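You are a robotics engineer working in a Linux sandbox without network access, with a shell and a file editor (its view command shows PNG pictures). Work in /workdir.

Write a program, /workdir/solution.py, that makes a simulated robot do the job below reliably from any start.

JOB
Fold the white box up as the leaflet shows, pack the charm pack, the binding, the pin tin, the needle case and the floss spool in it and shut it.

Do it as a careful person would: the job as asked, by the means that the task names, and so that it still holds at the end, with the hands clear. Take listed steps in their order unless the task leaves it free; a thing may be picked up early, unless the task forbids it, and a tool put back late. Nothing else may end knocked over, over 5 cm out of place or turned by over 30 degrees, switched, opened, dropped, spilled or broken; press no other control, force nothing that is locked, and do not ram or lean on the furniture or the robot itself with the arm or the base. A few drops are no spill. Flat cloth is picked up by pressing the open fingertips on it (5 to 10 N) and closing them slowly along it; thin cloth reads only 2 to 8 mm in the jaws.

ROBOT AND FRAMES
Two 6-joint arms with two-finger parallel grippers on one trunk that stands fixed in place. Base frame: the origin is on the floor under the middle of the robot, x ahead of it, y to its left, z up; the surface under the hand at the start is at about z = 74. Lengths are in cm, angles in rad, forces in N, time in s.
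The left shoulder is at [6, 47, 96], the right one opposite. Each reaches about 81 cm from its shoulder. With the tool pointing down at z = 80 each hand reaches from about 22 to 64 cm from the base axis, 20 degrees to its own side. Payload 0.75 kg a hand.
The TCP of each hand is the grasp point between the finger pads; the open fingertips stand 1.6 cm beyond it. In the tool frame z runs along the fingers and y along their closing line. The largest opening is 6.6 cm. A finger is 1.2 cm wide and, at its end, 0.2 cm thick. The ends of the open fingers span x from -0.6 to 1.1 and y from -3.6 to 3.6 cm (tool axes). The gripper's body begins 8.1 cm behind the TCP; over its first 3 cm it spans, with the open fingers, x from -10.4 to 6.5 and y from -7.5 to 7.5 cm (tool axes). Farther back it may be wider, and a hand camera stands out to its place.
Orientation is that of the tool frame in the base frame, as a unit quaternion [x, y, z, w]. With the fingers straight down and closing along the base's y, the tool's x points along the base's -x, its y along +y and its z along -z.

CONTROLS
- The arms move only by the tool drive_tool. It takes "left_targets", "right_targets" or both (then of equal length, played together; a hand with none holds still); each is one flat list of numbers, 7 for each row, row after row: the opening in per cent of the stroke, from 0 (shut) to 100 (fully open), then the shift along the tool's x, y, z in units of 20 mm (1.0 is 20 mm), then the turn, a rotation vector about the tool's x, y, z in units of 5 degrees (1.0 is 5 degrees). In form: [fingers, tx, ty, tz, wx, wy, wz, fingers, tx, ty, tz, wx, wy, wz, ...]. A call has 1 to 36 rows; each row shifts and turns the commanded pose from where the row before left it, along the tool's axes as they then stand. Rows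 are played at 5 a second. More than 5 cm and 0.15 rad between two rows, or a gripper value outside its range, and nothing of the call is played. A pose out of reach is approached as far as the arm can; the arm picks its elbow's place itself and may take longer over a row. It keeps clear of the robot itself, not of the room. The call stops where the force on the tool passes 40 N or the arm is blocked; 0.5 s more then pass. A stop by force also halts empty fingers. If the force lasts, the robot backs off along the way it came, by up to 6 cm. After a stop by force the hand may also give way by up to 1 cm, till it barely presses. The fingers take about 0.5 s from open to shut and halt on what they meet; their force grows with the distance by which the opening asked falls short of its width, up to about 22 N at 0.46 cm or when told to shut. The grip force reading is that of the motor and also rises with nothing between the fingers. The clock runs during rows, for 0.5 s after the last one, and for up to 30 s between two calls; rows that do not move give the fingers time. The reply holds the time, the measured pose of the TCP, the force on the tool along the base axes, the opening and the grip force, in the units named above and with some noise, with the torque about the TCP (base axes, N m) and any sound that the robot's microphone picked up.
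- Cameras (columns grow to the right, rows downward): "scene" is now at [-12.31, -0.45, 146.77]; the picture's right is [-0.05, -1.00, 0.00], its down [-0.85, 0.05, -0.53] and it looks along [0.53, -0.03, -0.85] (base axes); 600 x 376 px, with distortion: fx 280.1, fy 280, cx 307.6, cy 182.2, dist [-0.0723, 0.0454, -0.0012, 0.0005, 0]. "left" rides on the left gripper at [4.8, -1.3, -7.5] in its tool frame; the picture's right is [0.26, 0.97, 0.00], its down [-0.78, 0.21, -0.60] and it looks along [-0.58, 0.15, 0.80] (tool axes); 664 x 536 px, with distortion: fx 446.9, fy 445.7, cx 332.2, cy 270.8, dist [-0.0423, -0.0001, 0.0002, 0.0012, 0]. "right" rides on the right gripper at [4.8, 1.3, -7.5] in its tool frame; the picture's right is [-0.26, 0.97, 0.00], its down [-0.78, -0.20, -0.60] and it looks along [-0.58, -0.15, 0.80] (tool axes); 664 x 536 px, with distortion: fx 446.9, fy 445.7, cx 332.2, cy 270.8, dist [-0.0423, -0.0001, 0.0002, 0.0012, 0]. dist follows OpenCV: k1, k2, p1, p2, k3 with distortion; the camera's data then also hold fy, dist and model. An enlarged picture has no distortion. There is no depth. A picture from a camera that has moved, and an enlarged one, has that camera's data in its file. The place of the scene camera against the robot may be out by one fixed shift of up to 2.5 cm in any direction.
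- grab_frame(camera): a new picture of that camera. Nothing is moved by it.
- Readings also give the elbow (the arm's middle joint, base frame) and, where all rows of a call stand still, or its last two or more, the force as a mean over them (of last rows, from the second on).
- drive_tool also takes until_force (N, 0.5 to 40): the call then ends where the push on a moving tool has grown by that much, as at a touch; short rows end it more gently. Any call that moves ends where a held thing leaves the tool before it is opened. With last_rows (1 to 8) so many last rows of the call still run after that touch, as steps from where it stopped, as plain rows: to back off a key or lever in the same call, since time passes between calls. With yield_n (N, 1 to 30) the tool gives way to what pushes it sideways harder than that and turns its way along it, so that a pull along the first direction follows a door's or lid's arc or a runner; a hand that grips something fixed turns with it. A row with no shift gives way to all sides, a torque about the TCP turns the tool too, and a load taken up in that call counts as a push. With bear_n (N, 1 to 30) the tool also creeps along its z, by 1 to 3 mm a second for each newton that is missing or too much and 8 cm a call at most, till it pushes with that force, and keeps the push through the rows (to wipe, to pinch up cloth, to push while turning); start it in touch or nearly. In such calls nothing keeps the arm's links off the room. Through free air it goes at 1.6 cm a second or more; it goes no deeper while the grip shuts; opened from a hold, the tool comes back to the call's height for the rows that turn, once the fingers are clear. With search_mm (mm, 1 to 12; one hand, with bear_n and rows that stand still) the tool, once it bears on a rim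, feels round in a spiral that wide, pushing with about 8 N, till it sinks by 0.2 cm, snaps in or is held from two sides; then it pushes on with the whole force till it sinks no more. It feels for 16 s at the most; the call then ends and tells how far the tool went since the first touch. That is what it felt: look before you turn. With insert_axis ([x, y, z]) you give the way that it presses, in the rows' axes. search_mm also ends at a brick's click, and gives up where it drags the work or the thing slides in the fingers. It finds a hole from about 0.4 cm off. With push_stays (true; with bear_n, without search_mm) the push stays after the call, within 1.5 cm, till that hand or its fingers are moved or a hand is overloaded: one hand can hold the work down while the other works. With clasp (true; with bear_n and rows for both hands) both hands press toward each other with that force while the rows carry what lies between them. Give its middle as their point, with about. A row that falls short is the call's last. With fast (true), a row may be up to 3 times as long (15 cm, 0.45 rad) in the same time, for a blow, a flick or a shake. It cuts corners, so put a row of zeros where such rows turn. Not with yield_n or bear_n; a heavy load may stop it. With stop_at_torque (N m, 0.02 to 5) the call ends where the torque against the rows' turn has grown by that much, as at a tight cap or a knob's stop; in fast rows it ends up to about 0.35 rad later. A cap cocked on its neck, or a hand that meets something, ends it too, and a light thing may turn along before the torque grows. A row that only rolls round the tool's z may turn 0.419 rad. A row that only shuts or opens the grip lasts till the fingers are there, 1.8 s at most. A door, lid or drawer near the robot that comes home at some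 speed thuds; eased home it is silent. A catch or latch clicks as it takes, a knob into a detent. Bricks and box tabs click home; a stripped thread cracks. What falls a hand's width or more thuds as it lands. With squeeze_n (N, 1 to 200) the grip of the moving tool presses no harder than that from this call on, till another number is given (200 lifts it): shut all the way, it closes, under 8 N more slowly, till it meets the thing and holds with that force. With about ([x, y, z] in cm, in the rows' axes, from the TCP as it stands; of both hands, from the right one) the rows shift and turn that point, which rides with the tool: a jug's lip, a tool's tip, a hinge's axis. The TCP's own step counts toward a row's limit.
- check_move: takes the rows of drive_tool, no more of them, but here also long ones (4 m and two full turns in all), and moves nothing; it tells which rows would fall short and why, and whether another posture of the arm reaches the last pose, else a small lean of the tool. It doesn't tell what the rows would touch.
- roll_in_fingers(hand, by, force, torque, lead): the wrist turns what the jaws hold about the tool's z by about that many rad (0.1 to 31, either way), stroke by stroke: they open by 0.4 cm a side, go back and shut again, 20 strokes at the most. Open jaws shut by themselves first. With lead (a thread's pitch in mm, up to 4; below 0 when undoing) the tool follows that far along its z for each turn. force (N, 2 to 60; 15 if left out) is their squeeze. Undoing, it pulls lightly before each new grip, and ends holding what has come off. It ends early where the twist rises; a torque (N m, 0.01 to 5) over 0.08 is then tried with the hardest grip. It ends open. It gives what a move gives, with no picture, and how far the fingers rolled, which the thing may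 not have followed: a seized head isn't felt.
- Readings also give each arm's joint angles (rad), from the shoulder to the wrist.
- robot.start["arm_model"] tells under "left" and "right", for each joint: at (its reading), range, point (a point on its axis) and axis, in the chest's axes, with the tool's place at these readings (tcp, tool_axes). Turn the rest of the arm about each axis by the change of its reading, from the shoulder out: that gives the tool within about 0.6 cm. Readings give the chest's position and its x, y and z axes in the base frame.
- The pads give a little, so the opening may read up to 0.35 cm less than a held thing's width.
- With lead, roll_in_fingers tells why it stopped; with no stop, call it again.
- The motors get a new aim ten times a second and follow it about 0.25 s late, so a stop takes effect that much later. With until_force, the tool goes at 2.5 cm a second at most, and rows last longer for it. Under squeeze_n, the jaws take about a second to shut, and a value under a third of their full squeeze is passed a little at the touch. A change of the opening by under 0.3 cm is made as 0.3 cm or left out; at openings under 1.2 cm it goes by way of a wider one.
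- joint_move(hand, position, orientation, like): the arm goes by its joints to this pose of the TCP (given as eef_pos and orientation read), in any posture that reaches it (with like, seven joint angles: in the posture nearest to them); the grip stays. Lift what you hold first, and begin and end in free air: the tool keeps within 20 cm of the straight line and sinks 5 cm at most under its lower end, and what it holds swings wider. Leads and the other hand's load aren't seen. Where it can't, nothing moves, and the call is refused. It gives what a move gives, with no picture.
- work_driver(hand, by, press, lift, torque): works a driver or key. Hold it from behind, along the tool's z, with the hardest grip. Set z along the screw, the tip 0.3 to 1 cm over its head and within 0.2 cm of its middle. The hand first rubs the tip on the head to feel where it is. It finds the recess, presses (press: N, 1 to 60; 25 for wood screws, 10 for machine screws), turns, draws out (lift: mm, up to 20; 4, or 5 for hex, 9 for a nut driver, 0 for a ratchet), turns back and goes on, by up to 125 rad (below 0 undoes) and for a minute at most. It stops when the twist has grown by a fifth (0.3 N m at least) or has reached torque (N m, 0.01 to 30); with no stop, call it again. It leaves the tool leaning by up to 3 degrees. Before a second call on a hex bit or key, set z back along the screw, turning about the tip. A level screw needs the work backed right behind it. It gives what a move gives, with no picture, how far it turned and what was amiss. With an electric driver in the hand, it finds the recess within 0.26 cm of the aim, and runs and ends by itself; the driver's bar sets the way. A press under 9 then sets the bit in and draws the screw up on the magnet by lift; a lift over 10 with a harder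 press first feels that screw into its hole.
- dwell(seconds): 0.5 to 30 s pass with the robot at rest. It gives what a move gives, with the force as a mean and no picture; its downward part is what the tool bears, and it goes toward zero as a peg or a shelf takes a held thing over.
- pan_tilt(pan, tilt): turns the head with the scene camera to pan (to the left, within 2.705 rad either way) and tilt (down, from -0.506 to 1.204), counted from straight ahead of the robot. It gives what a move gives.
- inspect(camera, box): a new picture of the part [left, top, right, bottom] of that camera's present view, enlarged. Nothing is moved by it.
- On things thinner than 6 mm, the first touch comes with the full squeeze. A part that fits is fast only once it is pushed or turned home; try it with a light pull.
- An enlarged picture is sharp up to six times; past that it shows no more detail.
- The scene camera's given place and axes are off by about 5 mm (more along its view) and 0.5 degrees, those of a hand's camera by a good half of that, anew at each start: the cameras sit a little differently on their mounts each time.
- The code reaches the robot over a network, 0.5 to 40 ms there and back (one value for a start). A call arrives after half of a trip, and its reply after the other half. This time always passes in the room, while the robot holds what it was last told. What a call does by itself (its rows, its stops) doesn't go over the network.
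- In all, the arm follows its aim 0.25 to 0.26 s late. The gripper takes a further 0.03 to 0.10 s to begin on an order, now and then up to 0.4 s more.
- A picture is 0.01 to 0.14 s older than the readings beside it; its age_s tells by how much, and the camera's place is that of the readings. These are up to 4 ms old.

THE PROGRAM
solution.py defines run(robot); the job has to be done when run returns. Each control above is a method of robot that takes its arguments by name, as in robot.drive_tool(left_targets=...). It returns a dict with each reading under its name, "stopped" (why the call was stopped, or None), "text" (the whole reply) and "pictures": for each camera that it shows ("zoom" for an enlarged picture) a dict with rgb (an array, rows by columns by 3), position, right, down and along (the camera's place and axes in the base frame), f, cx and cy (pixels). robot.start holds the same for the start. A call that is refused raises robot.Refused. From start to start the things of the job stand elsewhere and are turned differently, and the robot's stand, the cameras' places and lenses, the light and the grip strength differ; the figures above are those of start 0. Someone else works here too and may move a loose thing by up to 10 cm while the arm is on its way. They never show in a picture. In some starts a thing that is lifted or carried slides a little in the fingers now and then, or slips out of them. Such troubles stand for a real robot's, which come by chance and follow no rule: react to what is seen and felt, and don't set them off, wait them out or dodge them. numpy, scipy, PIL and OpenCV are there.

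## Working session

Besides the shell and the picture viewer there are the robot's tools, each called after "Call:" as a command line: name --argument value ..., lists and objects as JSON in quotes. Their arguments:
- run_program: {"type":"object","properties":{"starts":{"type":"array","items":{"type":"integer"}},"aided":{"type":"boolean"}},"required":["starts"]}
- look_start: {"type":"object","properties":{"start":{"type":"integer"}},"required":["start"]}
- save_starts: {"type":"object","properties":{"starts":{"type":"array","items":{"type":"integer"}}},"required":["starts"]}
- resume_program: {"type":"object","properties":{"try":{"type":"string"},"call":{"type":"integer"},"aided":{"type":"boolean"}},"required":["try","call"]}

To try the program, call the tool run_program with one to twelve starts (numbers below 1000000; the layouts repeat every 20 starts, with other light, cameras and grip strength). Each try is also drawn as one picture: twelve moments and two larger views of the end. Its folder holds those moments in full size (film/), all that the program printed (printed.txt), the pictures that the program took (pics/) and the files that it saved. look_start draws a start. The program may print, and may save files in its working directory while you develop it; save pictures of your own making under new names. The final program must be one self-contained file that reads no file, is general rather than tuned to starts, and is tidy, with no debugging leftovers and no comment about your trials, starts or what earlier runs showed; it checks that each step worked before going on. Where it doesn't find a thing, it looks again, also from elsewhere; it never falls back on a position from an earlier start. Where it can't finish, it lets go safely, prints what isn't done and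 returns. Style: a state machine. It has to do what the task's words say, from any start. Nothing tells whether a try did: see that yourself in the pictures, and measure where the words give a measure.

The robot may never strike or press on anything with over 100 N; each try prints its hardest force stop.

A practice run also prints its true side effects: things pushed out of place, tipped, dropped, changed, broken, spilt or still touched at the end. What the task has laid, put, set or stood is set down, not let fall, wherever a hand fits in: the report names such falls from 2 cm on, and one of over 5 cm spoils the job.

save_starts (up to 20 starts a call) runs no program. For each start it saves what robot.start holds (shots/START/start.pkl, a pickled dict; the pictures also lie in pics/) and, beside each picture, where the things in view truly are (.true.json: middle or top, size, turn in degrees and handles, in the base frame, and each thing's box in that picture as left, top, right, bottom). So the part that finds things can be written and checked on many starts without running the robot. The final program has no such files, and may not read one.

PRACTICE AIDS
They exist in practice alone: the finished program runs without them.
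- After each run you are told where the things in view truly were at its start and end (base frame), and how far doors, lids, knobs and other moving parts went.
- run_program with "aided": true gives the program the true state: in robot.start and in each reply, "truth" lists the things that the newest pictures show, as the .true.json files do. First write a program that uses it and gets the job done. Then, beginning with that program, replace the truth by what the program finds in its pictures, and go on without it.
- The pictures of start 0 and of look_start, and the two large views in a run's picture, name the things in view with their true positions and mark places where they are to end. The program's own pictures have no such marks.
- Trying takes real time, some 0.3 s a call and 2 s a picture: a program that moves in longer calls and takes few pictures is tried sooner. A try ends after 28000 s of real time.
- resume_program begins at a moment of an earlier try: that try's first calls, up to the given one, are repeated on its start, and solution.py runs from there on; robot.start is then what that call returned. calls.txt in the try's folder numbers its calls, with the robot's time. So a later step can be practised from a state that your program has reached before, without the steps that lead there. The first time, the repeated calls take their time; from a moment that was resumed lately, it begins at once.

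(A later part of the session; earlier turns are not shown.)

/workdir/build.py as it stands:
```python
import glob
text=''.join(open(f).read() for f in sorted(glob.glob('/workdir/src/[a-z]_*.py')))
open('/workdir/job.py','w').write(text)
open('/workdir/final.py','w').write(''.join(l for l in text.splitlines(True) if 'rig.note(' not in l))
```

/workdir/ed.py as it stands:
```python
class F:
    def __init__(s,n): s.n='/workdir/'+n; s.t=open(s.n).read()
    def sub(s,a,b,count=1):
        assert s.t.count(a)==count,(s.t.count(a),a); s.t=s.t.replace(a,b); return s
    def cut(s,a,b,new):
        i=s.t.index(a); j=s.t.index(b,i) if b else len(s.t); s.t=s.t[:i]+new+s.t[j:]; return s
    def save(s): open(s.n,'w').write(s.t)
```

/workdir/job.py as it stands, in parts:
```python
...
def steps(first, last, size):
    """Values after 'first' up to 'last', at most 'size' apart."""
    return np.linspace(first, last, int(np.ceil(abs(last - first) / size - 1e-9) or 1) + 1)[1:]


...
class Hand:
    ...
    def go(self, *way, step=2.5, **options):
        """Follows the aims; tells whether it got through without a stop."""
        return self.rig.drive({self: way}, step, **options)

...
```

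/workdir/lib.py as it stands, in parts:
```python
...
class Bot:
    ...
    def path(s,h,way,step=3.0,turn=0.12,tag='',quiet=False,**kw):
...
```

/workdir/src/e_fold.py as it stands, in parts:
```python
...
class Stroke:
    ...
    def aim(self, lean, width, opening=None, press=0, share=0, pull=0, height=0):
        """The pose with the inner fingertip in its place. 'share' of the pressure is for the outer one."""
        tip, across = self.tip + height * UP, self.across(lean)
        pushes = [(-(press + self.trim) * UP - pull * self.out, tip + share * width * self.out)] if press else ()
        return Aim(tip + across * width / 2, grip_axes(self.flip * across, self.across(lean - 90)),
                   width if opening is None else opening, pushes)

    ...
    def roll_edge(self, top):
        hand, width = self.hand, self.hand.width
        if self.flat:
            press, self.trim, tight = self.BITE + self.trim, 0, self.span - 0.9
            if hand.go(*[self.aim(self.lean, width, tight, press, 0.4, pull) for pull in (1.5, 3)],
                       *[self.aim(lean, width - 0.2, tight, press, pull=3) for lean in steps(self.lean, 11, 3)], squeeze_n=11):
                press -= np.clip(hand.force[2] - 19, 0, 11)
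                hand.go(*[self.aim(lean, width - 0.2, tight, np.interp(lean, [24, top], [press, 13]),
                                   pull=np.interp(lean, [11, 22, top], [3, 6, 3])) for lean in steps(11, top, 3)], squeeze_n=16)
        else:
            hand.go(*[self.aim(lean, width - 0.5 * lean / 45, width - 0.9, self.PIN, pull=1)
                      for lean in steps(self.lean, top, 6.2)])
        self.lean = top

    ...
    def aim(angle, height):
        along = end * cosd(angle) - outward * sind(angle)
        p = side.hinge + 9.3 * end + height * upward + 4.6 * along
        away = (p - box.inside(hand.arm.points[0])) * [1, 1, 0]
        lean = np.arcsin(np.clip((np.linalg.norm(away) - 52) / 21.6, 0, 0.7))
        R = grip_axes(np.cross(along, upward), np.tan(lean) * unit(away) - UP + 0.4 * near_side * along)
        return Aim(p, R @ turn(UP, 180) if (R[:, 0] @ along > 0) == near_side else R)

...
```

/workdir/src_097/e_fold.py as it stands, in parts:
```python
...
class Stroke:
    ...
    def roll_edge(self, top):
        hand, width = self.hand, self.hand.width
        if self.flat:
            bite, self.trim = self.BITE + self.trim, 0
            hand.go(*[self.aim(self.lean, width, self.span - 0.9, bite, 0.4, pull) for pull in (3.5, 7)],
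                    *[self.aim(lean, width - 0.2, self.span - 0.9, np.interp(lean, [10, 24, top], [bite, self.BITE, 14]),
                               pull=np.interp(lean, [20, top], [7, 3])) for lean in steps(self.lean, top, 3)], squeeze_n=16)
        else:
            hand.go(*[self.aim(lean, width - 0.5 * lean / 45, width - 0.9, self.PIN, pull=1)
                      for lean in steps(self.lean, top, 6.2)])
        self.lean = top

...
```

```bash
cd /workdir; python3 show.py 100 | grep "^####\|^fold_sides" | sed 's/\[goal[^]]*\]\]//g' | cut -c1-300; for d in runs/100_*; do s=${d#runs/}; echo $s; python3 show.py $s 34 90 | grep "roll_edge" | sed 's/STOP in \(row [0-9]*\).*/STOP \1/' | cut -c18-130; done
```

```text
##### 100_start320
fold_sides: @34 E-0.0,0.3,0.7 @46 @58 @70 Ls7(-1)^20
##### 100_start322
fold_sides: @34 !41F E0.3,0.4,0.6 @46 @57 @68 Ls16(-1)^43
##### 100_start324
fold_sides: @34 E0.2,-0.3,-0.4 @46 @57 @68
##### 100_start329
fold_sides: @34 !40F E0.3,0.1,0.7 @45 @57 @69 !75F
##### 100_start403
fold_sides: @34 E0.4,0.3,0.6 @45 @56 @68 Ls15(-1)^42
##### 100_start407
fold_sides: @34 E0.3,0.1,0.4 @45 !53F @58 @69
##### 100_start410
fold_sides: @34 E0.1,0.2,0.3 @45 !51F @56 @67 mv !82F
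##### 100_start413
fold_sides: @34 E0.2,-0.1,0.2 @46 !49F Ls5(+0)^18 @58 @70 Ls14(-1)^41
100_start320
p=[-10.7 0.2 0.8] e=[0.1 0. -0.] F=[-12 1 25] w=5.74 g=9 | box[43.3 22. -7.5] Ls=16 
p=[-8.8 0.5 1.5] e=[1.4 0.4 -0.6] F=[-6 -2 16] w=3.78 g=0 | box[44.1 22.2 -7.8] Ls=1 
p=[-10.8 -0.2 0.8] e=[0. 0. 0.] F=[-14 2 23] w=5.72 g=9 | box[43.8 21.9 -8.7] Ls=18 
p=[-9.1 0. 1.5] e=[1.1 0.2 -0.6] F=[-6 -1 16] w=3.74 g=0 | box[44.5 22. -8.9] Ls=3 
p=[-10.7 -0.1 0.8] e=[0.1 -0.1 -0.] F=[-14 3 23] w=5.7 g=8 | box[44.4 21.6 -10.4] Ls=18 
p=[-8.9 0.2 1.6] e=[1.3 0.2 -0.5] F=[-5 -1 16] w=4.03 g=0 | box[45.7 21.7 -10.6] Ls=4 
p=[-10.8 -0.1 0.8] e=[0. -0. -0.] F=[-14 3 23] w=5.81 g=8 | Ls=20 
p=[-8.8 0.1 1.6] e=[1.3 0.1 -0.6] F=[-5 -1 16] w=4.05 g=0 | box[46.9 21.5 -10.7] Ls=6 
100_start322
p=[-10.7 0. 0.8] e=[0. 0. -0.] F=[-16 5 23] w=5.76 g=9 | box[42.8 18.1 -8.3] Ls=16 
p=[-10.5 -0. 0.9] e=[-0.4 0. -1.3] F=[6 -4 2] w=5.64 g=0 STOP row 3
p=[-10.8 -0.1 0.8] e=[-0. 0. -0.] F=[-16 4 28] w=5.67 g=10 | box[42.9 18. -9.5] Ls=17 
p=[-8.8 0.3 1.5] e=[1.4 0.4 -0.6] F=[-6 -1 17] w=3.75 g=0 | box[43.9 18.3 -9.2] Ls=3 
p=[-10.8 -0.2 0.8] e=[0. -0. -0.1] F=[-18 5 29] w=5.91 g=8 | box[43.5 18. -10.] Ls=19 
p=[-8.5 0.4 1.5] e=[1.5 0.6 -0.7] F=[-6 -1 17] w=3.87 g=0 | box[44.9 18.4 -9.] Ls=5 
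p=[-10.9 -0.1 0.8] e=[-0.1 0.1 -0.] F=[-14 3 26] w=5.67 g=10 | box[44.3 18. -10.2] Ls=21 
p=[-9.2 0.3 1.8] e=[0.9 0.4 -0.3] F=[-12 1 24] w=4.44 g=16 | box[46.2 18.2 -9.3] Ls=43 
100_start324
p=[-10.8 0. 0.8] e=[-0. 0. -0.1] F=[-15 9 31] w=5.68 g=10 | box[43.9 21.1 19.7] Ls=14 
p=[-8.3 0.4 1.6] e=[1.9 0.4 -0.6] F=[-4 -1 20] w=3.71 g=0 | box[45. 21.8 19.3] Ls=0 
p=[-10.7 0.1 0.8] e=[0.1 0. -0.] F=[-12 5 28] w=5.75 g=10 | box[44.6 21.1 18.1] Ls=15 
p=[-8.2 0.6 1.6] e=[1.9 0.6 -0.6] F=[-5 0 18] w=3.77 g=0 | box[45.7 21.9 17.] Ls=1 
p=[-10.7 -0.1 0.8] e=[0.1 0.1 -0.] F=[-12 5 27] w=5.71 g=9 | box[45.3 21.2 15.3] Ls=16 
p=[-8.1 0.6 1.6] e=[2. 0.7 -0.6] F=[-4 -2 19] w=3.76 g=0 | box[46.6 22. 14.6] Ls=2 
p=[-10.8 0.3 0.9] e=[-0. 0.2 -0.] F=[-13 3 26] w=5.76 g=8 | box[46.1 21.5 12.6] Ls=17 
p=[-8. 1.1 1.7] e=[2.1 1. -0.6] F=[-5 0 15] w=3.91 g=0 | box[47.6 22.5 11.4] Ls=3 
100_start329
p=[-11. 0. 0.8] e=[-0.2 0. -0.1] F=[-12 6 26] w=5.66 g=9 | box[42.2 22.3 14.8] Ls=15 
p=[-10.7 -0. 0.9] e=[-0.5 -0. -1.4] F=[3 -2 1] w=5.63 g=0 STOP row 3
p=[-10.6 -0.1 0.8] e=[0.3 0. -0.] F=[-12 7 26] w=5.7 g=9 | box[43. 22.2 12.3] Ls=16 
p=[-8.3 0.3 1.5] e=[1.9 0.4 -0.6] F=[-5 -1 20] w=3.74 g=0 | box[44. 22.7 12.] Ls=1 
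p=[-10.7 0. 0.8] e=[0.1 0. -0.] F=[-14 8 28] w=5.7 g=9 | box[43.7 22. 10.4] Ls=17 
p=[-8. 0.6 1.5] e=[2.2 0.6 -0.6] F=[-2 0 19] w=3.81 g=0 | box[45.2 22.7 10.1] Ls=2 
p=[-10.7 -0.3 0.8] e=[0.1 0. -0.] F=[-14 6 26] w=5.7 g=10 | box[44.7 21.8 8.4] Ls=18 
p=[-10.2 -0.3 0.9] e=[-0.1 0. -1.3] F=[2 -3 0] w=5.31 g=0 STOP row 3
100_start403
p=[-10.5 -0. 0.9] e=[0.2 0. -0.] F=[-10 5 28] w=5.66 g=9 | box[42.5 22.5 21.7] Ls=15 
p=[-8.1 0.3 1.6] e=[2. 0.3 -0.6] F=[-3 -2 19] w=3.74 g=0 | box[43.6 23.1 20.6] Ls=1 
p=[-10.7 0.1 0.9] e=[0.2 -0. -0.1] F=[-11 6 29] w=5.58 g=9 | box[43.2 22.4 18.7] Ls=16 
p=[-8.2 0.5 1.7] e=[2. 0.4 -0.5] F=[-5 -1 21] w=3.82 g=0 | box[44.6 23.1 18.] Ls=2 
p=[-10.6 0. 0.9] e=[0.3 0. 0.] F=[-12 8 26] w=5.58 g=9 | box[44.2 22.4 15.9] Ls=17 
p=[-8. 0.3 1.6] e=[2.2 0.3 -0.6] F=[-3 -3 20] w=3.78 g=0 | box[46. 23.2 15.6] Ls=4 
p=[-10.7 -0.1 0.9] e=[0.1 0.1 -0.1] F=[-12 4 25] w=5.62 g=8 | box[45.3 22.6 14.] Ls=18 
p=[-8.8 0.3 1.9] e=[1.4 0.5 -0.3] F=[-8 2 22] w=4.49 g=14 | box[47.2 23.1 12.1] Ls=42 
100_start407
p=[-10.8 0. 0.8] e=[-0. 0.1 -0.] F=[-15 4 27] w=5.7 g=10 | box[43.2 21.5 5.5] Ls=15 
p=[-8.3 0.6 1.5] e=[1.8 0.6 -0.6] F=[-6 0 21] w=3.96 g=0 | box[44.3 22. 4.9] Ls=0 
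p=[-10.7 0.1 0.7] e=[0.1 0. -0.] F=[-15 6 25] w=5.48 g=10 | box[44. 21.2 3.1] Ls=15 
p=[-10.5 0. 0.9] e=[-0.3 -0. -1.1] F=[4 -4 -2] w=5.52 g=0 STOP row 2
p=[-10.7 0. 0.8] e=[0.1 0.1 -0.] F=[-13 3 24] w=5.6 g=10 | box[44.6 20.9 1.1] Ls=16 
p=[-8.8 0.4 1.5] e=[1.3 0.5 -0.6] F=[-8 -1 18] w=3.88 g=0 | box[45.4 21.1 0.] Ls=2 
p=[-10.7 0. 0.8] e=[-0. 0.1 -0.] F=[-14 4 24] w=5.52 g=10 | box[45.3 20.6 -2.1] Ls=17 
p=[-8.4 0.8 1.5] e=[1.7 0.9 -0.6] F=[-6 1 19] w=3.7 g=0 | box[46.8 21.2 -2.6] Ls=3 
100_start410
p=[-10.9 -0. 0.7] e=[-0.1 0. -0.] F=[-16 3 28] w=5.76 g=8 | box[46.4 22.1 -8.1] Ls=16 
p=[-9.3 0.2 1.5] e=[0.8 0.2 -0.6] F=[-9 0 16] w=3.9 g=0 | box[47. 22.2 -8.4] Ls=2 
p=[-10.9 0. 0.7] e=[-0.1 0.1 -0.] F=[-14 2 24] w=5.76 g=10 | box[46.9 22. -9.3] Ls=18 
p=[-10.7 -0.1 0.9] e=[-0.5 -0. -1.2] F=[4 -2 -1] w=5.91 g=0 STOP row 3
p=[-10.8 -0.1 0.7] e=[0. 0.1 -0.] F=[-17 4 25] w=5.58 g=9 | box[47.2 21.9 -10.6] Ls=18 
p=[-9. -0.1 1.4] e=[1.3 0.2 -0.6] F=[-7 -2 15] w=3.78 g=0 | box[48.4 21.7 -11.] Ls=4 
p=[-10.7 -0. 0.7] e=[0.1 0. -0.] F=[-16 4 24] w=5.85 g=9 | box[44.9 20.8 -13.6] Ls=21 
p=[-10.4 -0. 0.8] e=[-0.3 0. -1.4] F=[5 -3 1] w=5.34 g=0 STOP row 3
100_start413
p=[-10.7 -0.1 1.1] e=[0. 0. -0.] F=[-14 2 24] w=5.88 g=9 | box[41.9 20.3 -10.4] Ls=17 
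p=[-8.7 0.2 2.] e=[1.4 0.3 -0.6] F=[-7 -1 14] w=3.96 g=0 | box[42.6 20.4 -11.2] Ls=2 
p=[-10.9 -0.2 1.1] e=[-0.1 0.1 -0.] F=[-16 1 30] w=5.7 g=10 | box[42.2 20.2 -11.8] Ls=18 
p=[-8.7 -0.1 1.9] e=[1.4 0.2 -0.6] F=[-3 -2 17] w=3.77 g=0 | box[43.5 19.9 -13.1] Ls=5 
p=[-10.7 -0. 1.2] e=[0.2 -0. -0.] F=[-15 3 27] w=5.74 g=10 | box[43.1 19.8 -14.4] Ls=22 
p=[-8.6 0.3 1.9] e=[1.6 0.3 -0.6] F=[-4 -1 19] w=3.74 g=0 | box[45. 19.7 -14.2] Ls=6 
p=[-10.4 0.1 1.2] e=[0.2 -0. 0.] F=[-16 3 28] w=5.99 g=11 | box[44.9 19.5 -14.5] Ls=24 
p=[-8.5 0.2 2.2] e=[1.4 0.1 -0.4] F=[-8 0 18] w=4.44 g=15 | box[47. 19.1 -14.8] Ls=41 
```

```bash
cd /workdir; python3 - <<'E'
from ed import F
F('src/e_fold.py').cut("            press, self.trim, tight = ","        else:\n            hand.go(*[self.aim(lean, width - 0.5",
'''            bite, self.trim = self.BITE + self.trim, 0
            hand.go(*[self.aim(self.lean, width, self.span - 0.9, bite, 0.4, pull) for pull in (1.5, 3)],
                    *[self.aim(lean, width - 0.2, self.span - 0.9, np.interp(lean, [10, 24, top], [bite, self.BITE, 14]), pull=3)
                      for lean in steps(self.lean, top, 3)], squeeze_n=11)
''').save()
E
python3 build.py
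```

```text
(no output)
```

Call:
run_program --starts '[320,322,324,329,407,410]' --aided true

```text
start 320: the program ran to its end; ended at 61 s after 44 calls; force stops 0; side effects: none; picture: runs/101_start320/film.png
truly, at the start (base frame, cm): white box middle [43.1, 22.2, 74.1], turned -6.0 degrees; charm pack middle [52.4, -8.8, 75.7], turned -86.0 degrees; white box inside top [43.1, 22.4, 74.3], turned -6.0 degrees; binding middle [47.4, -16.4, 75.9], turned -90.0 degrees; pin tin middle [42.4, -8.4, 75.7], turned -90.0 degrees; needle case middle [33.4, -10.0, 75.6], turned -96.0 degrees; floss spool middle [37.9, -16.9, 76.0], turned -90.0 degrees; kit box parts board middle [43.4, -12.4, 74.4], turned -90.0 degrees; white box inner wall middle [41.2, 4.8, 74.1], turned to 0.0 degrees (shut 90.0, open 0.0); white box left front ear middle [30.3, 11.3, 74.1], turned to -0.0 degrees (shut 90.0, open 0.0); white box wall top middle [41.5, 7.5, 74.1], turned to -0.0 degrees (shut 90.0, open 0.0); white box left side middle [31.6, 23.5, 74.1], turned to 0.0 degrees (shut 90.0, open 0.0); white box front wall middle [41.8, 10.2, 74.1], turned to -0.0 degrees (shut 90.0, open 0.0); white box right front ear middle [53.2, 8.8, 74.1], turned to -0.0 degrees (shut 90.0, open 0.0); doll quilt middle [64.1, -33.2, 75.9], its own corners [[61.7, -37.5, 74.1], [55.2, -32.1, 74.1], [77.2, -33.3, 74.1], [72.4, -44.7, 74.1]], 26% lying open; white box left back ear middle [33.0, 35.4, 74.1], turned to 0.0 degrees (shut 90.0, open 0.0)
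truly, at the end (base frame, cm): white box middle [43.3, 21.9, 74.1], turned -9.0 degrees; charm pack middle [52.4, -8.8, 75.7], turned -86.0 degrees; white box inside top [43.4, 22.1, 74.3], turned -9.0 degrees; binding middle [47.4, -16.4, 75.9], turned -90.0 degrees; pin tin middle [42.4, -8.4, 75.7], turned -90.0 degrees; needle case middle [33.4, -10.0, 75.6], turned -96.0 degrees; floss spool middle [37.9, -16.9, 76.0], turned -90.0 degrees; white box left back ear middle [34.0, 35.6, 75.0], turned to 0.1 degrees (shut 90.0, open 0.0); white box left side middle [32.1, 23.7, 75.0], turned to 20.8 degrees (shut 90.0, open 0.0); white box back wall middle [45.2, 33.8, 74.1], turned to 0.0 degrees (shut 90.0, open 0.0); kit box parts board middle [43.4, -12.4, 74.4], turned -90.0 degrees; white box left lid wing middle [36.7, 47.2, 74.2], turned to 0.0 degrees (shut 90.0, open 0.0); white box lid middle [47.1, 45.2, 74.1], turned to -0.0 degrees (shut 90.0, open 0.0); white box left front ear middle [30.1, 11.6, 75.0], turned to 0.0 degrees (shut 90.0, open 0.0); white box right back ear middle [56.6, 32.0, 74.2], turned to 0.0 degrees (shut 90.0, open 0.0); white box right side middle [54.8, 20.1, 74.1], turned to -0.0 degrees (shut 90.0, open 0.0)
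truly, parts that move: white box inner wall turns from 90 (shut) to 0 (open) degrees: 0 at the start, 0 to 0 on the way, -0 at the end; white box left front ear turns from 90 (shut) to 0 (open) degrees: -0 at the start, -0 to -0 on the way, 0 at the end; white box wall top turns from 90 (shut) to 0 (open) degrees: -0 at the start, -0 to -0 on the way, -0 at the end; white box left side turns from 90 (shut) to 0 (open) degrees: 0 at the start, 0 to 51.4 on the way, 20.8 at the end; white box front wall turns from 90 (shut) to 0 (open) degrees: -0 at the start, -0 to -0 on the way, 0 at the end; white box right front ear turns from 90 (shut) to 0 (open) degrees: -0 at the start, -0 to -0 on the way, -0 at the end; white box left back ear turns from 90 (shut) to 0 (open) degrees: 0 at the start, 0 to 0.1 on the way, 0.1 at the end; white box back wall turns from 90 (shut) to 0 (open) degrees: -0 at the start, -0 to 0.1 on the way, 0 at the end

start 322: the program ran to its end; ended at 63 s after 45 calls; force stops 0; side effects: none; picture: runs/101_start322/film.png
truly, at the start (base frame, cm): white box middle [42.6, 18.3, 74.1], turned -7.0 degrees; charm pack middle [53.4, -6.6, 75.7], turned -77.0 degrees; white box inside top [42.7, 18.5, 74.3], turned -7.0 degrees; binding middle [49.6, -14.8, 75.9], turned -81.0 degrees; pin tin middle [43.4, -7.6, 75.7], turned -81.0 degrees; needle case middle [34.8, -10.4, 75.6], turned -87.0 degrees; floss spool middle [40.3, -16.7, 76.0], turned -81.0 degrees; white box front wall middle [41.3, 6.3, 74.1], turned to -0.0 degrees (shut 90.0, open 0.0); kit box parts board middle [45.0, -11.4, 74.4], turned -81.0 degrees; white box wall top middle [40.9, 3.6, 74.1], turned to -0.0 degrees (shut 90.0, open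 0.0); white box left side middle [31.2, 19.7, 74.1], turned to 0.0 degrees (shut 90.0, open 0.0); white box left front ear middle [29.8, 7.5, 74.1], turned to -0.0 degrees (shut 90.0, open 0.0); white box inner wall middle [40.6, 0.9, 74.1], turned to 0.0 degrees (shut 90.0, open 0.0); white box right side middle [54.1, 17.0, 74.1], turned to 0.0 degrees (shut 90.0, open 0.0); white box right front ear middle [52.7, 4.8, 74.1], turned to -0.0 degrees (shut 90.0, open 0.0); white box back wall middle [44.0, 30.3, 74.1], turned to -0.0 degrees (shut 90.0, open 0.0)
truly, at the end (base frame, cm): white box middle [42.9, 18.0, 74.1], turned -9.0 degrees; charm pack middle [53.4, -6.6, 75.7], turned -77.0 degrees; white box inside top [42.9, 18.2, 74.3], turned -9.0 degrees; binding middle [49.6, -14.8, 75.9], turned -81.0 degrees; pin tin middle [43.4, -7.6, 75.7], turned -81.0 degrees; needle case middle [34.8, -10.5, 75.6], turned -87.0 degrees; floss spool middle [40.3, -16.7, 76.0], turned -81.0 degrees; white box left back ear middle [33.5, 31.6, 75.0], turned to 0.1 degrees (shut 90.0, open 0.0); white box back wall middle [44.7, 29.9, 74.2], turned to 0.0 degrees (shut 90.0, open 0.0); white box left side middle [31.6, 19.7, 75.0], turned to 21.3 degrees (shut 90.0, open 0.0); white box left lid wing middle [36.1, 43.3, 74.2], turned to 0.0 degrees (shut 90.0, open 0.0); white box lid middle [46.5, 41.3, 74.2], turned to -0.1 degrees (shut 90.0, open 0.0); kit box parts board middle [45.0, -11.4, 74.4], turned -81.0 degrees; white box right back ear middle [56.1, 28.1, 74.2], turned to 0.0 degrees (shut 90.0, open 0.0); white box right lid wing middle [57.0, 40.0, 74.2], turned to -0.0 degrees (shut 90.0, open 0.0); white box lid flap middle [48.2, 52.3, 74.2],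 turned to 0.0 degrees (shut 90.0, open 0.0)
truly, parts that move: white box front wall turns from 90 (shut) to 0 (open) degrees: -0 at the start, -0 to -0 on the way, 0 at the end; white box wall top turns from 90 (shut) to 0 (open) degrees: -0 at the start, -0 to -0 on the way, -0 at the end; white box left side turns from 90 (shut) to 0 (open) degrees: 0 at the start, 0 to 51.9 on the way, 21.3 at the end; white box left front ear turns from 90 (shut) to 0 (open) degrees: -0 at the start, -0 to -0 on the way, 0 at the end; white box inner wall turns from 90 (shut) to 0 (open) degrees: 0 at the start, 0 to 0 on the way, -0 at the end; white box right side turns from 90 (shut) to 0 (open) degrees: 0 at the start, 0 to 0 on the way, -0 at the end; white box right front ear turns from 90 (shut) to 0 (open) degrees: -0 at the start, -0 to -0 on the way, -0 at the end; white box back wall turns from 90 (shut) to 0 (open) degrees: -0 at the start, -0 to 0.1 on the way, 0 at the end

start 324: the program ran to its end; ended at 82 s after 55 calls; force stops 0; side effects: none; picture: runs/101_start324/film.png
truly, at the start (base frame, cm): white box middle [43.8, 21.2, 74.1], turned 20.0 degrees; charm pack middle [50.6, -9.0, 75.7], turned -86.0 degrees; white box inside top [43.7, 21.4, 74.3], turned 20.0 degrees; binding middle [45.6, -16.5, 75.9], turned -90.0 degrees; pin tin middle [40.6, -8.5, 75.7], turned -90.0 degrees; needle case middle [31.6, -10.0, 75.6], turned -96.0 degrees; floss spool middle [36.1, -17.0, 76.0], turned -90.0 degrees; white box left side middle [33.0, 17.2, 74.1], turned to 0.0 degrees (shut 90.0, open 0.0); kit box parts board middle [41.6, -12.5, 74.4], turned -90.0 degrees; white box left back ear middle [28.8, 28.4, 74.1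], turned to 0.0 degrees (shut 90.0, open 0.0); white box back wall middle [39.6, 32.5, 74.1], turned to -0.0 degrees (shut 90.0, open 0.0); white box left front ear middle [37.2, 5.7, 74.1], turned to -0.0 degrees (shut 90.0, open 0.0); white box front wall middle [48.0, 9.9, 74.1], turned to -0.0 degrees (shut 90.0, open 0.0); white box wall top middle [49.0, 7.3, 74.1], turned to -0.0 degrees (shut 90.0, open 0.0); white box right side middle [54.6, 25.3, 74.1], turned to 0.0 degrees (shut 90.0, open 0.0); white box inner wall middle [49.9, 4.8, 74.1], turned to 0.0 degrees (shut 90.0, open 0.0)
truly, at the end (base frame, cm): white box middle [45.0, 20.5, 74.1], turned 15.0 degrees; charm pack middle [50.6, -9.0, 75.7], turned -86.0 degrees; white box inside top [44.9, 20.6, 74.3], turned 15.0 degrees; binding middle [45.6, -16.5, 75.9], turned -90.0 degrees; pin tin middle [40.6, -8.5, 75.7], turned -90.0 degrees; needle case middle [31.6, -10.0, 75.6], turned -96.0 degrees; floss spool middle [36.1, -17.0, 76.0], turned -90.0 degrees; white box left back ear middle [30.9, 29.2, 74.9], turned to 0.1 degrees (shut 90.0, open 0.0); white box back wall middle [41.9, 32.1, 74.1], turned to 0.0 degrees (shut 90.0, open 0.0); white box left lid wing middle [28.6, 40.9, 74.2], turned to 0.0 degrees (shut 90.0, open 0.0); white box lid middle [38.9, 43.3, 74.2], turned to -0.0 degrees (shut 90.0, open 0.0); kit box parts board middle [41.6, -12.5, 74.4], turned -90.0 degrees; white box left side middle [33.9, 17.6, 74.9], turned to 19.0 degrees (shut 90.0, open 0.0); white box right back ear middle [53.1, 35.0, 74.2], turned to 0.0 degrees (shut 90.0, open 0.0); white box right lid wing middle [49.1, 46.3, 74.1], turned to -0.0 degrees (shut 90.0, open 0.0); white box lid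 flap middle [36.1, 54.0, 74.1], turned to 0.0 degrees (shut 90.0, open 0.0)
truly, parts that move: white box left side turns from 90 (shut) to 0 (open) degrees: 0 at the start, 0 to 47.9 on the way, 19 at the end; white box left back ear turns from 90 (shut) to 0 (open) degrees: 0 at the start, 0 to 0.1 on the way, 0.1 at the end; white box back wall turns from 90 (shut) to 0 (open) degrees: -0 at the start, -0 to 0.1 on the way, 0 at the end; white box left front ear turns from 90 (shut) to 0 (open) degrees: -0 at the start, -0 to -0 on the way, -0 at the end; white box front wall turns from 90 (shut) to 0 (open) degrees: -0 at the start, -0 to -0 on the way, 0 at the end; white box wall top turns from 90 (shut) to 0 (open) degrees: -0 at the start, -0 to -0 on the way, -0 at the end; white box right side turns from 90 (shut) to 0 (open) degrees: 0 at the start, 0 to 0 on the way, 0 at the end; white box inner wall turns from 90 (shut) to 0 (open) degrees: 0 at the start, 0 to 0 on the way, -0 at the end

start 329: the program ran to its end; ended at 61 s after 44 calls; force stops 0; side effects: none; picture: runs/101_start329/film.png
truly, at the start (base frame, cm): white box middle [42.2, 22.7, 74.1], turned 17.0 degrees; charm pack middle [51.5, -7.5, 75.7], turned -81.0 degrees; white box inside top [42.1, 22.8, 74.3], turned 17.0 degrees; binding middle [47.1, -15.4, 75.9], turned -85.0 degrees; pin tin middle [41.5, -7.9, 75.7], turned -85.0 degrees; needle case middle [32.6, -10.1, 75.6], turned -91.0 degrees; floss spool middle [37.7, -16.7, 76.0], turned -85.0 degrees; white box left side middle [31.1, 19.2, 74.1], turned to 0.0 degrees (shut 90.0, open 0.0); kit box parts board middle [42.8, -11.8, 74.4], turned -85.0 degrees; white box left front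 ear middle [34.8, 7.5, 74.1], turned to -0.0 degrees (shut 90.0, open 0.0); white box front wall middle [45.8, 11.1, 74.1], turned to -0.0 degrees (shut 90.0, open 0.0); white box wall top middle [46.6, 8.5, 74.1], turned to -0.0 degrees (shut 90.0, open 0.0); white box left back ear middle [27.6, 30.7, 74.1], turned to 0.0 degrees (shut 90.0, open 0.0); white box inner wall middle [47.4, 5.9, 74.1], turned to 0.0 degrees (shut 90.0, open 0.0); white box back wall middle [38.6, 34.2, 74.1], turned to -0.0 degrees (shut 90.0, open 0.0); white box right side middle [53.2, 26.1, 74.1], turned to 0.0 degrees (shut 90.0, open 0.0)
truly, at the end (base frame, cm): white box middle [42.5, 22.0, 74.1], turned 13.0 degrees; charm pack middle [51.5, -7.5, 75.7], turned -81.0 degrees; white box inside top [42.5, 22.2, 74.3], turned 13.0 degrees; binding middle [47.1, -15.4, 75.9], turned -85.0 degrees; pin tin middle [41.5, -7.9, 75.7], turned -85.0 degrees; needle case middle [32.6, -10.1, 75.6], turned -91.0 degrees; floss spool middle [37.7, -16.7, 76.0], turned -85.0 degrees; white box left back ear middle [28.8, 31.2, 75.0], turned to 0.1 degrees (shut 90.0, open 0.0); white box back wall middle [39.9, 33.8, 74.2], turned to 0.0 degrees (shut 90.0, open 0.0); white box left side middle [31.4, 19.5, 75.0], turned to 20.2 degrees (shut 90.0, open 0.0); white box lid middle [37.4, 45.1, 74.2], turned to -0.1 degrees (shut 90.0, open 0.0); kit box parts board middle [42.8, -11.8, 74.4], turned -85.0 degrees; white box left lid wing middle [27.0, 43.1, 74.2], turned to 0.0 degrees (shut 90.0, open 0.0); white box right back ear middle [51.2, 36.2, 74.2], turned to 0.0 degrees (shut 90.0, open 0.0); white box right side middle [53.8, 24.5, 74.1], turned to 0.0 degrees (shut 90.0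, open 0.0); white box right lid wing middle [47.6, 47.7, 74.2], turned to -0.0 degrees (shut 90.0, open 0.0)
truly, parts that move: white box left side turns from 90 (shut) to 0 (open) degrees: 0 at the start, 0 to 49.6 on the way, 20.2 at the end; white box left front ear turns from 90 (shut) to 0 (open) degrees: -0 at the start, -0 to -0 on the way, 0 at the end; white box front wall turns from 90 (shut) to 0 (open) degrees: -0 at the start, -0 to -0 on the way, 0 at the end; white box wall top turns from 90 (shut) to 0 (open) degrees: -0 at the start, -0 to -0 on the way, -0 at the end; white box left back ear turns from 90 (shut) to 0 (open) degrees: 0 at the start, 0 to 0.1 on the way, 0.1 at the end; white box inner wall turns from 90 (shut) to 0 (open) degrees: 0 at the start, 0 to 0 on the way, -0 at the end; white box back wall turns from 90 (shut) to 0 (open) degrees: -0 at the start, -0 to 0.1 on the way, 0 at the end; white box right side turns from 90 (shut) to 0 (open) degrees: 0 at the start, 0 to 0 on the way, 0 at the end

start 407: the program ran to its end; ended at 61 s after 44 calls; force stops 0; side effects: none; picture: runs/101_start407/film.png
truly, at the start (base frame, cm): white box middle [43.0, 21.7, 74.1], turned 7.0 degrees; charm pack middle [52.0, -8.3, 75.7], turned -85.0 degrees; white box inside top [43.0, 21.9, 74.3], turned 7.0 degrees; binding middle [47.2, -15.9, 75.9], turned -89.0 degrees; pin tin middle [42.0, -8.0, 75.7], turned -89.0 degrees; needle case middle [33.1, -9.7, 75.6], turned -95.0 degrees; floss spool middle [37.7, -16.6, 76.0], turned -89.0 degrees; kit box parts board middle [43.1, -12.0, 74.4], turned -89.0 degrees; white box left side middle [31.5, 20.3, 74.1], turned to 0.0 degrees (shut 90.0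, open 0.0); white box left front ear middle [33.1, 8.1, 74.1], turned to -0.0 degrees (shut 90.0, open 0.0); white box inner wall middle [45.2, 4.3, 74.1], turned to 0.0 degrees (shut 90.0, open 0.0); white box wall top middle [44.8, 7.0, 74.1], turned to -0.0 degrees (shut 90.0, open 0.0); white box front wall middle [44.5, 9.7, 74.1], turned to -0.0 degrees (shut 90.0, open 0.0); white box left back ear middle [30.0, 32.2, 74.1], turned to 0.0 degrees (shut 90.0, open 0.0); white box back wall middle [41.5, 33.7, 74.1], turned to -0.0 degrees (shut 90.0, open 0.0); white box right side middle [54.5, 23.2, 74.1], turned to 0.0 degrees (shut 90.0, open 0.0)
truly, at the end (base frame, cm): white box middle [43.5, 21.2, 74.1], turned 3.0 degrees; charm pack middle [52.0, -8.3, 75.7], turned -85.0 degrees; white box inside top [43.5, 21.4, 74.3], turned 3.0 degrees; binding middle [47.2, -15.9, 75.9], turned -89.0 degrees; pin tin middle [42.0, -8.0, 75.7], turned -89.0 degrees; needle case middle [33.1, -9.7, 75.6], turned -95.0 degrees; floss spool middle [37.7, -16.6, 76.0], turned -89.0 degrees; white box left back ear middle [31.4, 32.5, 74.9], turned to 0.1 degrees (shut 90.0, open 0.0); white box back wall middle [42.8, 33.3, 74.1], turned to 0.0 degrees (shut 90.0, open 0.0); white box left side middle [32.1, 20.5, 74.9], turned to 19.2 degrees (shut 90.0, open 0.0); kit box parts board middle [43.1, -12.0, 74.4], turned -89.0 degrees; white box left lid wing middle [31.5, 44.5, 74.2], turned to 0.0 degrees (shut 90.0, open 0.0); white box lid middle [42.1, 44.8, 74.1], turned to -0.0 degrees (shut 90.0, open 0.0); white box right back ear middle [54.3, 33.9, 74.2], turned to 0.0 degrees (shut 90.0, open 0.0); white box right side middle [55.0, 21.9, 74.2], turned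 to 0.0 degrees (shut 90.0, open 0.0); white box right lid wing middle [52.6, 45.8, 74.1], turned to -0.0 degrees (shut 90.0, open 0.0)
truly, parts that move: white box left side turns from 90 (shut) to 0 (open) degrees: 0 at the start, 0 to 48.8 on the way, 19.2 at the end; white box left front ear turns from 90 (shut) to 0 (open) degrees: -0 at the start, -0 to -0 on the way, 0 at the end; white box inner wall turns from 90 (shut) to 0 (open) degrees: 0 at the start, 0 to 0 on the way, -0 at the end; white box wall top turns from 90 (shut) to 0 (open) degrees: -0 at the start, -0 to -0 on the way, -0 at the end; white box front wall turns from 90 (shut) to 0 (open) degrees: -0 at the start, -0 to -0 on the way, 0 at the end; white box left back ear turns from 90 (shut) to 0 (open) degrees: 0 at the start, 0 to 0.1 on the way, 0.1 at the end; white box back wall turns from 90 (shut) to 0 (open) degrees: -0 at the start, -0 to 0.1 on the way, 0 at the end; white box right side turns from 90 (shut) to 0 (open) degrees: 0 at the start, 0 to 0 on the way, 0 at the end

start 410: the program ran to its end; ended at 60 s after 44 calls; force stops 0; side effects: none; picture: runs/101_start410/film.png
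truly, at the start (base frame, cm): white box middle [46.5, 22.2, 74.1], turned -7.0 degrees; charm pack middle [51.5, -9.4, 75.7], turned -91.0 degrees; white box inside top [46.6, 22.4, 74.3], turned -7.0 degrees; binding middle [45.8, -16.4, 75.9], turned -95.0 degrees; pin tin middle [41.6, -8.0, 75.7], turned -95.0 degrees; needle case middle [32.5, -8.7, 75.6], turned -101.0 degrees; floss spool middle [36.3, -16.1, 76.0], turned -95.0 degrees; white box left side middle [35.1, 23.7, 74.1], turned to 0.0 degrees (shut 90.0, open 0.0); white box back wall middle [48.0, 34.2, 74.1], turned to -0.0 degrees (shut 90.0, open 0.0); white box left back ear middle [36.6, 35.6, 74.1], turned to 0.0 degrees (shut 90.0, open 0.0); white box front wall middle [45.0, 10.3, 74.1], turned to -0.0 degrees (shut 90.0, open 0.0); white box left front ear middle [33.5, 11.5, 74.1], turned to -0.0 degrees (shut 90.0, open 0.0); white box wall top middle [44.7, 7.5, 74.1], turned to -0.0 degrees (shut 90.0, open 0.0); white box right side middle [58.0, 20.8, 74.1], turned to 0.0 degrees (shut 90.0, open 0.0); kit box parts board middle [42.2, -12.1, 74.4], turned -95.0 degrees; white box inner wall middle [44.3, 4.9, 74.1], turned to 0.0 degrees (shut 90.0, open 0.0)
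truly, at the end (base frame, cm): white box middle [46.6, 21.9, 74.1], turned -10.0 degrees; charm pack middle [51.5, -9.4, 75.7], turned -91.0 degrees; white box inside top [46.7, 22.1, 74.3], turned -10.0 degrees; binding middle [45.8, -16.4, 75.9], turned -95.0 degrees; pin tin middle [41.6, -8.0, 75.7], turned -95.0 degrees; needle case middle [32.5, -8.7, 75.6], turned -101.0 degrees; floss spool middle [36.3, -16.1, 76.0], turned -95.0 degrees; white box left back ear middle [37.4, 35.6, 75.0], turned to 0.1 degrees (shut 90.0, open 0.0); white box left side middle [35.4, 23.8, 75.0], turned to 20.7 degrees (shut 90.0, open 0.0); kit box parts board middle [42.2, -12.1, 74.4], turned -95.0 degrees; white box back wall middle [48.6, 33.8, 74.2], turned to 0.0 degrees (shut 90.0, open 0.0); white box left lid wing middle [40.2, 47.3, 74.2], turned to 0.0 degrees (shut 90.0, open 0.0); white box left front ear middle [33.3, 11.7, 75.0], turned to -0.0 degrees (shut 90.0, open 0.0); white box lid middle [50.6, 45.2, 74.2], turned to -0.0 degrees (shut 90.0, open 0.0); white box front wall middle [44.6, 10.0, 74.2], turned to 0.1 degrees (shut 90.0, open 0.0); white box right back ear middle [60.0, 31.8, 74.2], turned to 0.0 degrees (shut 90.0, open 0.0)
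truly, parts that move: white box left side turns from 90 (shut) to 0 (open) degrees: 0 at the start, 0 to 51.1 on the way, 20.7 at the end; white box back wall turns from 90 (shut) to 0 (open) degrees: -0 at the start, -0 to 0.1 on the way, 0 at the end; white box left back ear turns from 90 (shut) to 0 (open) degrees: 0 at the start, 0 to 0.1 on the way, 0.1 at the end; white box front wall turns from 90 (shut) to 0 (open) degrees: -0 at the start, -0 to 0.2 on the way, 0.1 at the end; white box left front ear turns from 90 (shut) to 0 (open) degrees: -0 at the start, -0 to -0 on the way, -0 at the end; white box wall top turns from 90 (shut) to 0 (open) degrees: -0 at the start, -0 to -0 on the way, -0 at the end; white box right side turns from 90 (shut) to 0 (open) degrees: 0 at the start, 0 to 0 on the way, 0 at the end; white box inner wall turns from 90 (shut) to 0 (open) degrees: 0 at the start, 0 to 0 on the way, -0 at the end
```

```bash
cd /workdir; python3 show.py 101 | grep "^####\|^fold_sides" | sed 's/\[goal[^]]*\]\]//g' | cut -c1-300; for d in runs/101_*; do s=${d#runs/}; echo $s; python3 show.py $s 34 90 | grep "roll_edge" | sed 's/STOP in \(row [0-9]*\).*/STOP \1/' | cut -c18-130; done
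```

```text
##### 101_start320
fold_sides: @34 Ls21(-1)^51 E-0.0,0.5,0.9
##### 101_start322
fold_sides: @34 Ls22(-1)^52 E0.1,0.2,0.8
##### 101_start324
fold_sides: @34 E0.1,-0.2,-0.4 @45 Ls19(-1)^48
##### 101_start329
fold_sides: @34 Ls20(-1)^50 E0.4,0.1,0.7
##### 101_start407
fold_sides: @34 Ls19(-1)^49 E0.4,0.2,0.5
##### 101_start410
fold_sides: @34 Ls21(-1)^51 E0.1,0.1,0.2
101_start320
p=[-9.6 -0.1 2.1] e=[0.6 0. -0.1] F=[-16 1 27] w=5.3 g=8 | box[43.6 21.8 -8.7] Ls=51 
101_start322
p=[-9.8 -0. 2.1] e=[0.3 0. -0.1] F=[-18 2 28] w=5.37 g=10 | box[42.9 18. -8.9] Ls=52 
101_start324
p=[-9.3 0. 1.6] e=[0.9 0.1 -0.7] F=[-10 -3 22] w=3.71 g=0 | box[44.1 21.1 18.9] 
p=[-9.5 -0. 2.1] e=[0.7 0. -0.1] F=[-14 2 28] w=5.13 g=8 | box[45.1 20.5 14.9] Ls=48 
101_start329
p=[-10. -0. 2.1] e=[0.3 0.1 -0.3] F=[-14 2 29] w=5.34 g=9 | box[42.6 22. 12.7] Ls=50 
101_start407
p=[-9.7 0.1 1.9] e=[0.4 0.1 -0.2] F=[-15 2 27] w=5.28 g=9 | box[43.6 21.2 3.5] Ls=49 
101_start410
p=[-9.9 0. 1.9] e=[0.2 0.1 -0.2] F=[-18 2 26] w=5.28 g=9 | box[46.7 21.8 -9.6] Ls=51 
```

```bash
cd /workdir; grep -n -A12 "def roll_edge" src/e_fold.py; ls runs | tail -3; python3 build.py; cp -r src src_101; cat > solution.py <<'E'
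import sys; sys.path.insert(0,'/workdir'); import dev
def run(robot): dev.run(robot)
E
```

```text
125:    def roll_edge(self, top):
126-        hand, width = self.hand, self.hand.width
127-        if self.flat:
128-            bite, self.trim = self.BITE + self.trim, 0
129-            hand.go(*[self.aim(self.lean, width, self.span - 0.9, bite, 0.4, pull) for pull in (1.5, 3)],
130-                    *[self.aim(lean, width - 0.2, self.span - 0.9, np.interp(lean, [10, 24, top], [bite, self.BITE, 14]), pull=3)
131-                      for lean in steps(self.lean, top, 3)], squeeze_n=11)
132-        else:
133-            hand.go(*[self.aim(lean, width - 0.5 * lean / 45, width - 0.9, self.PIN, pull=1)
134-                      for lean in steps(self.lean, top, 6.2)])
135-        self.lean = top
136-
137-    def squeeze(self, lean, least, force):
101_start329
101_start407
101_start410
```

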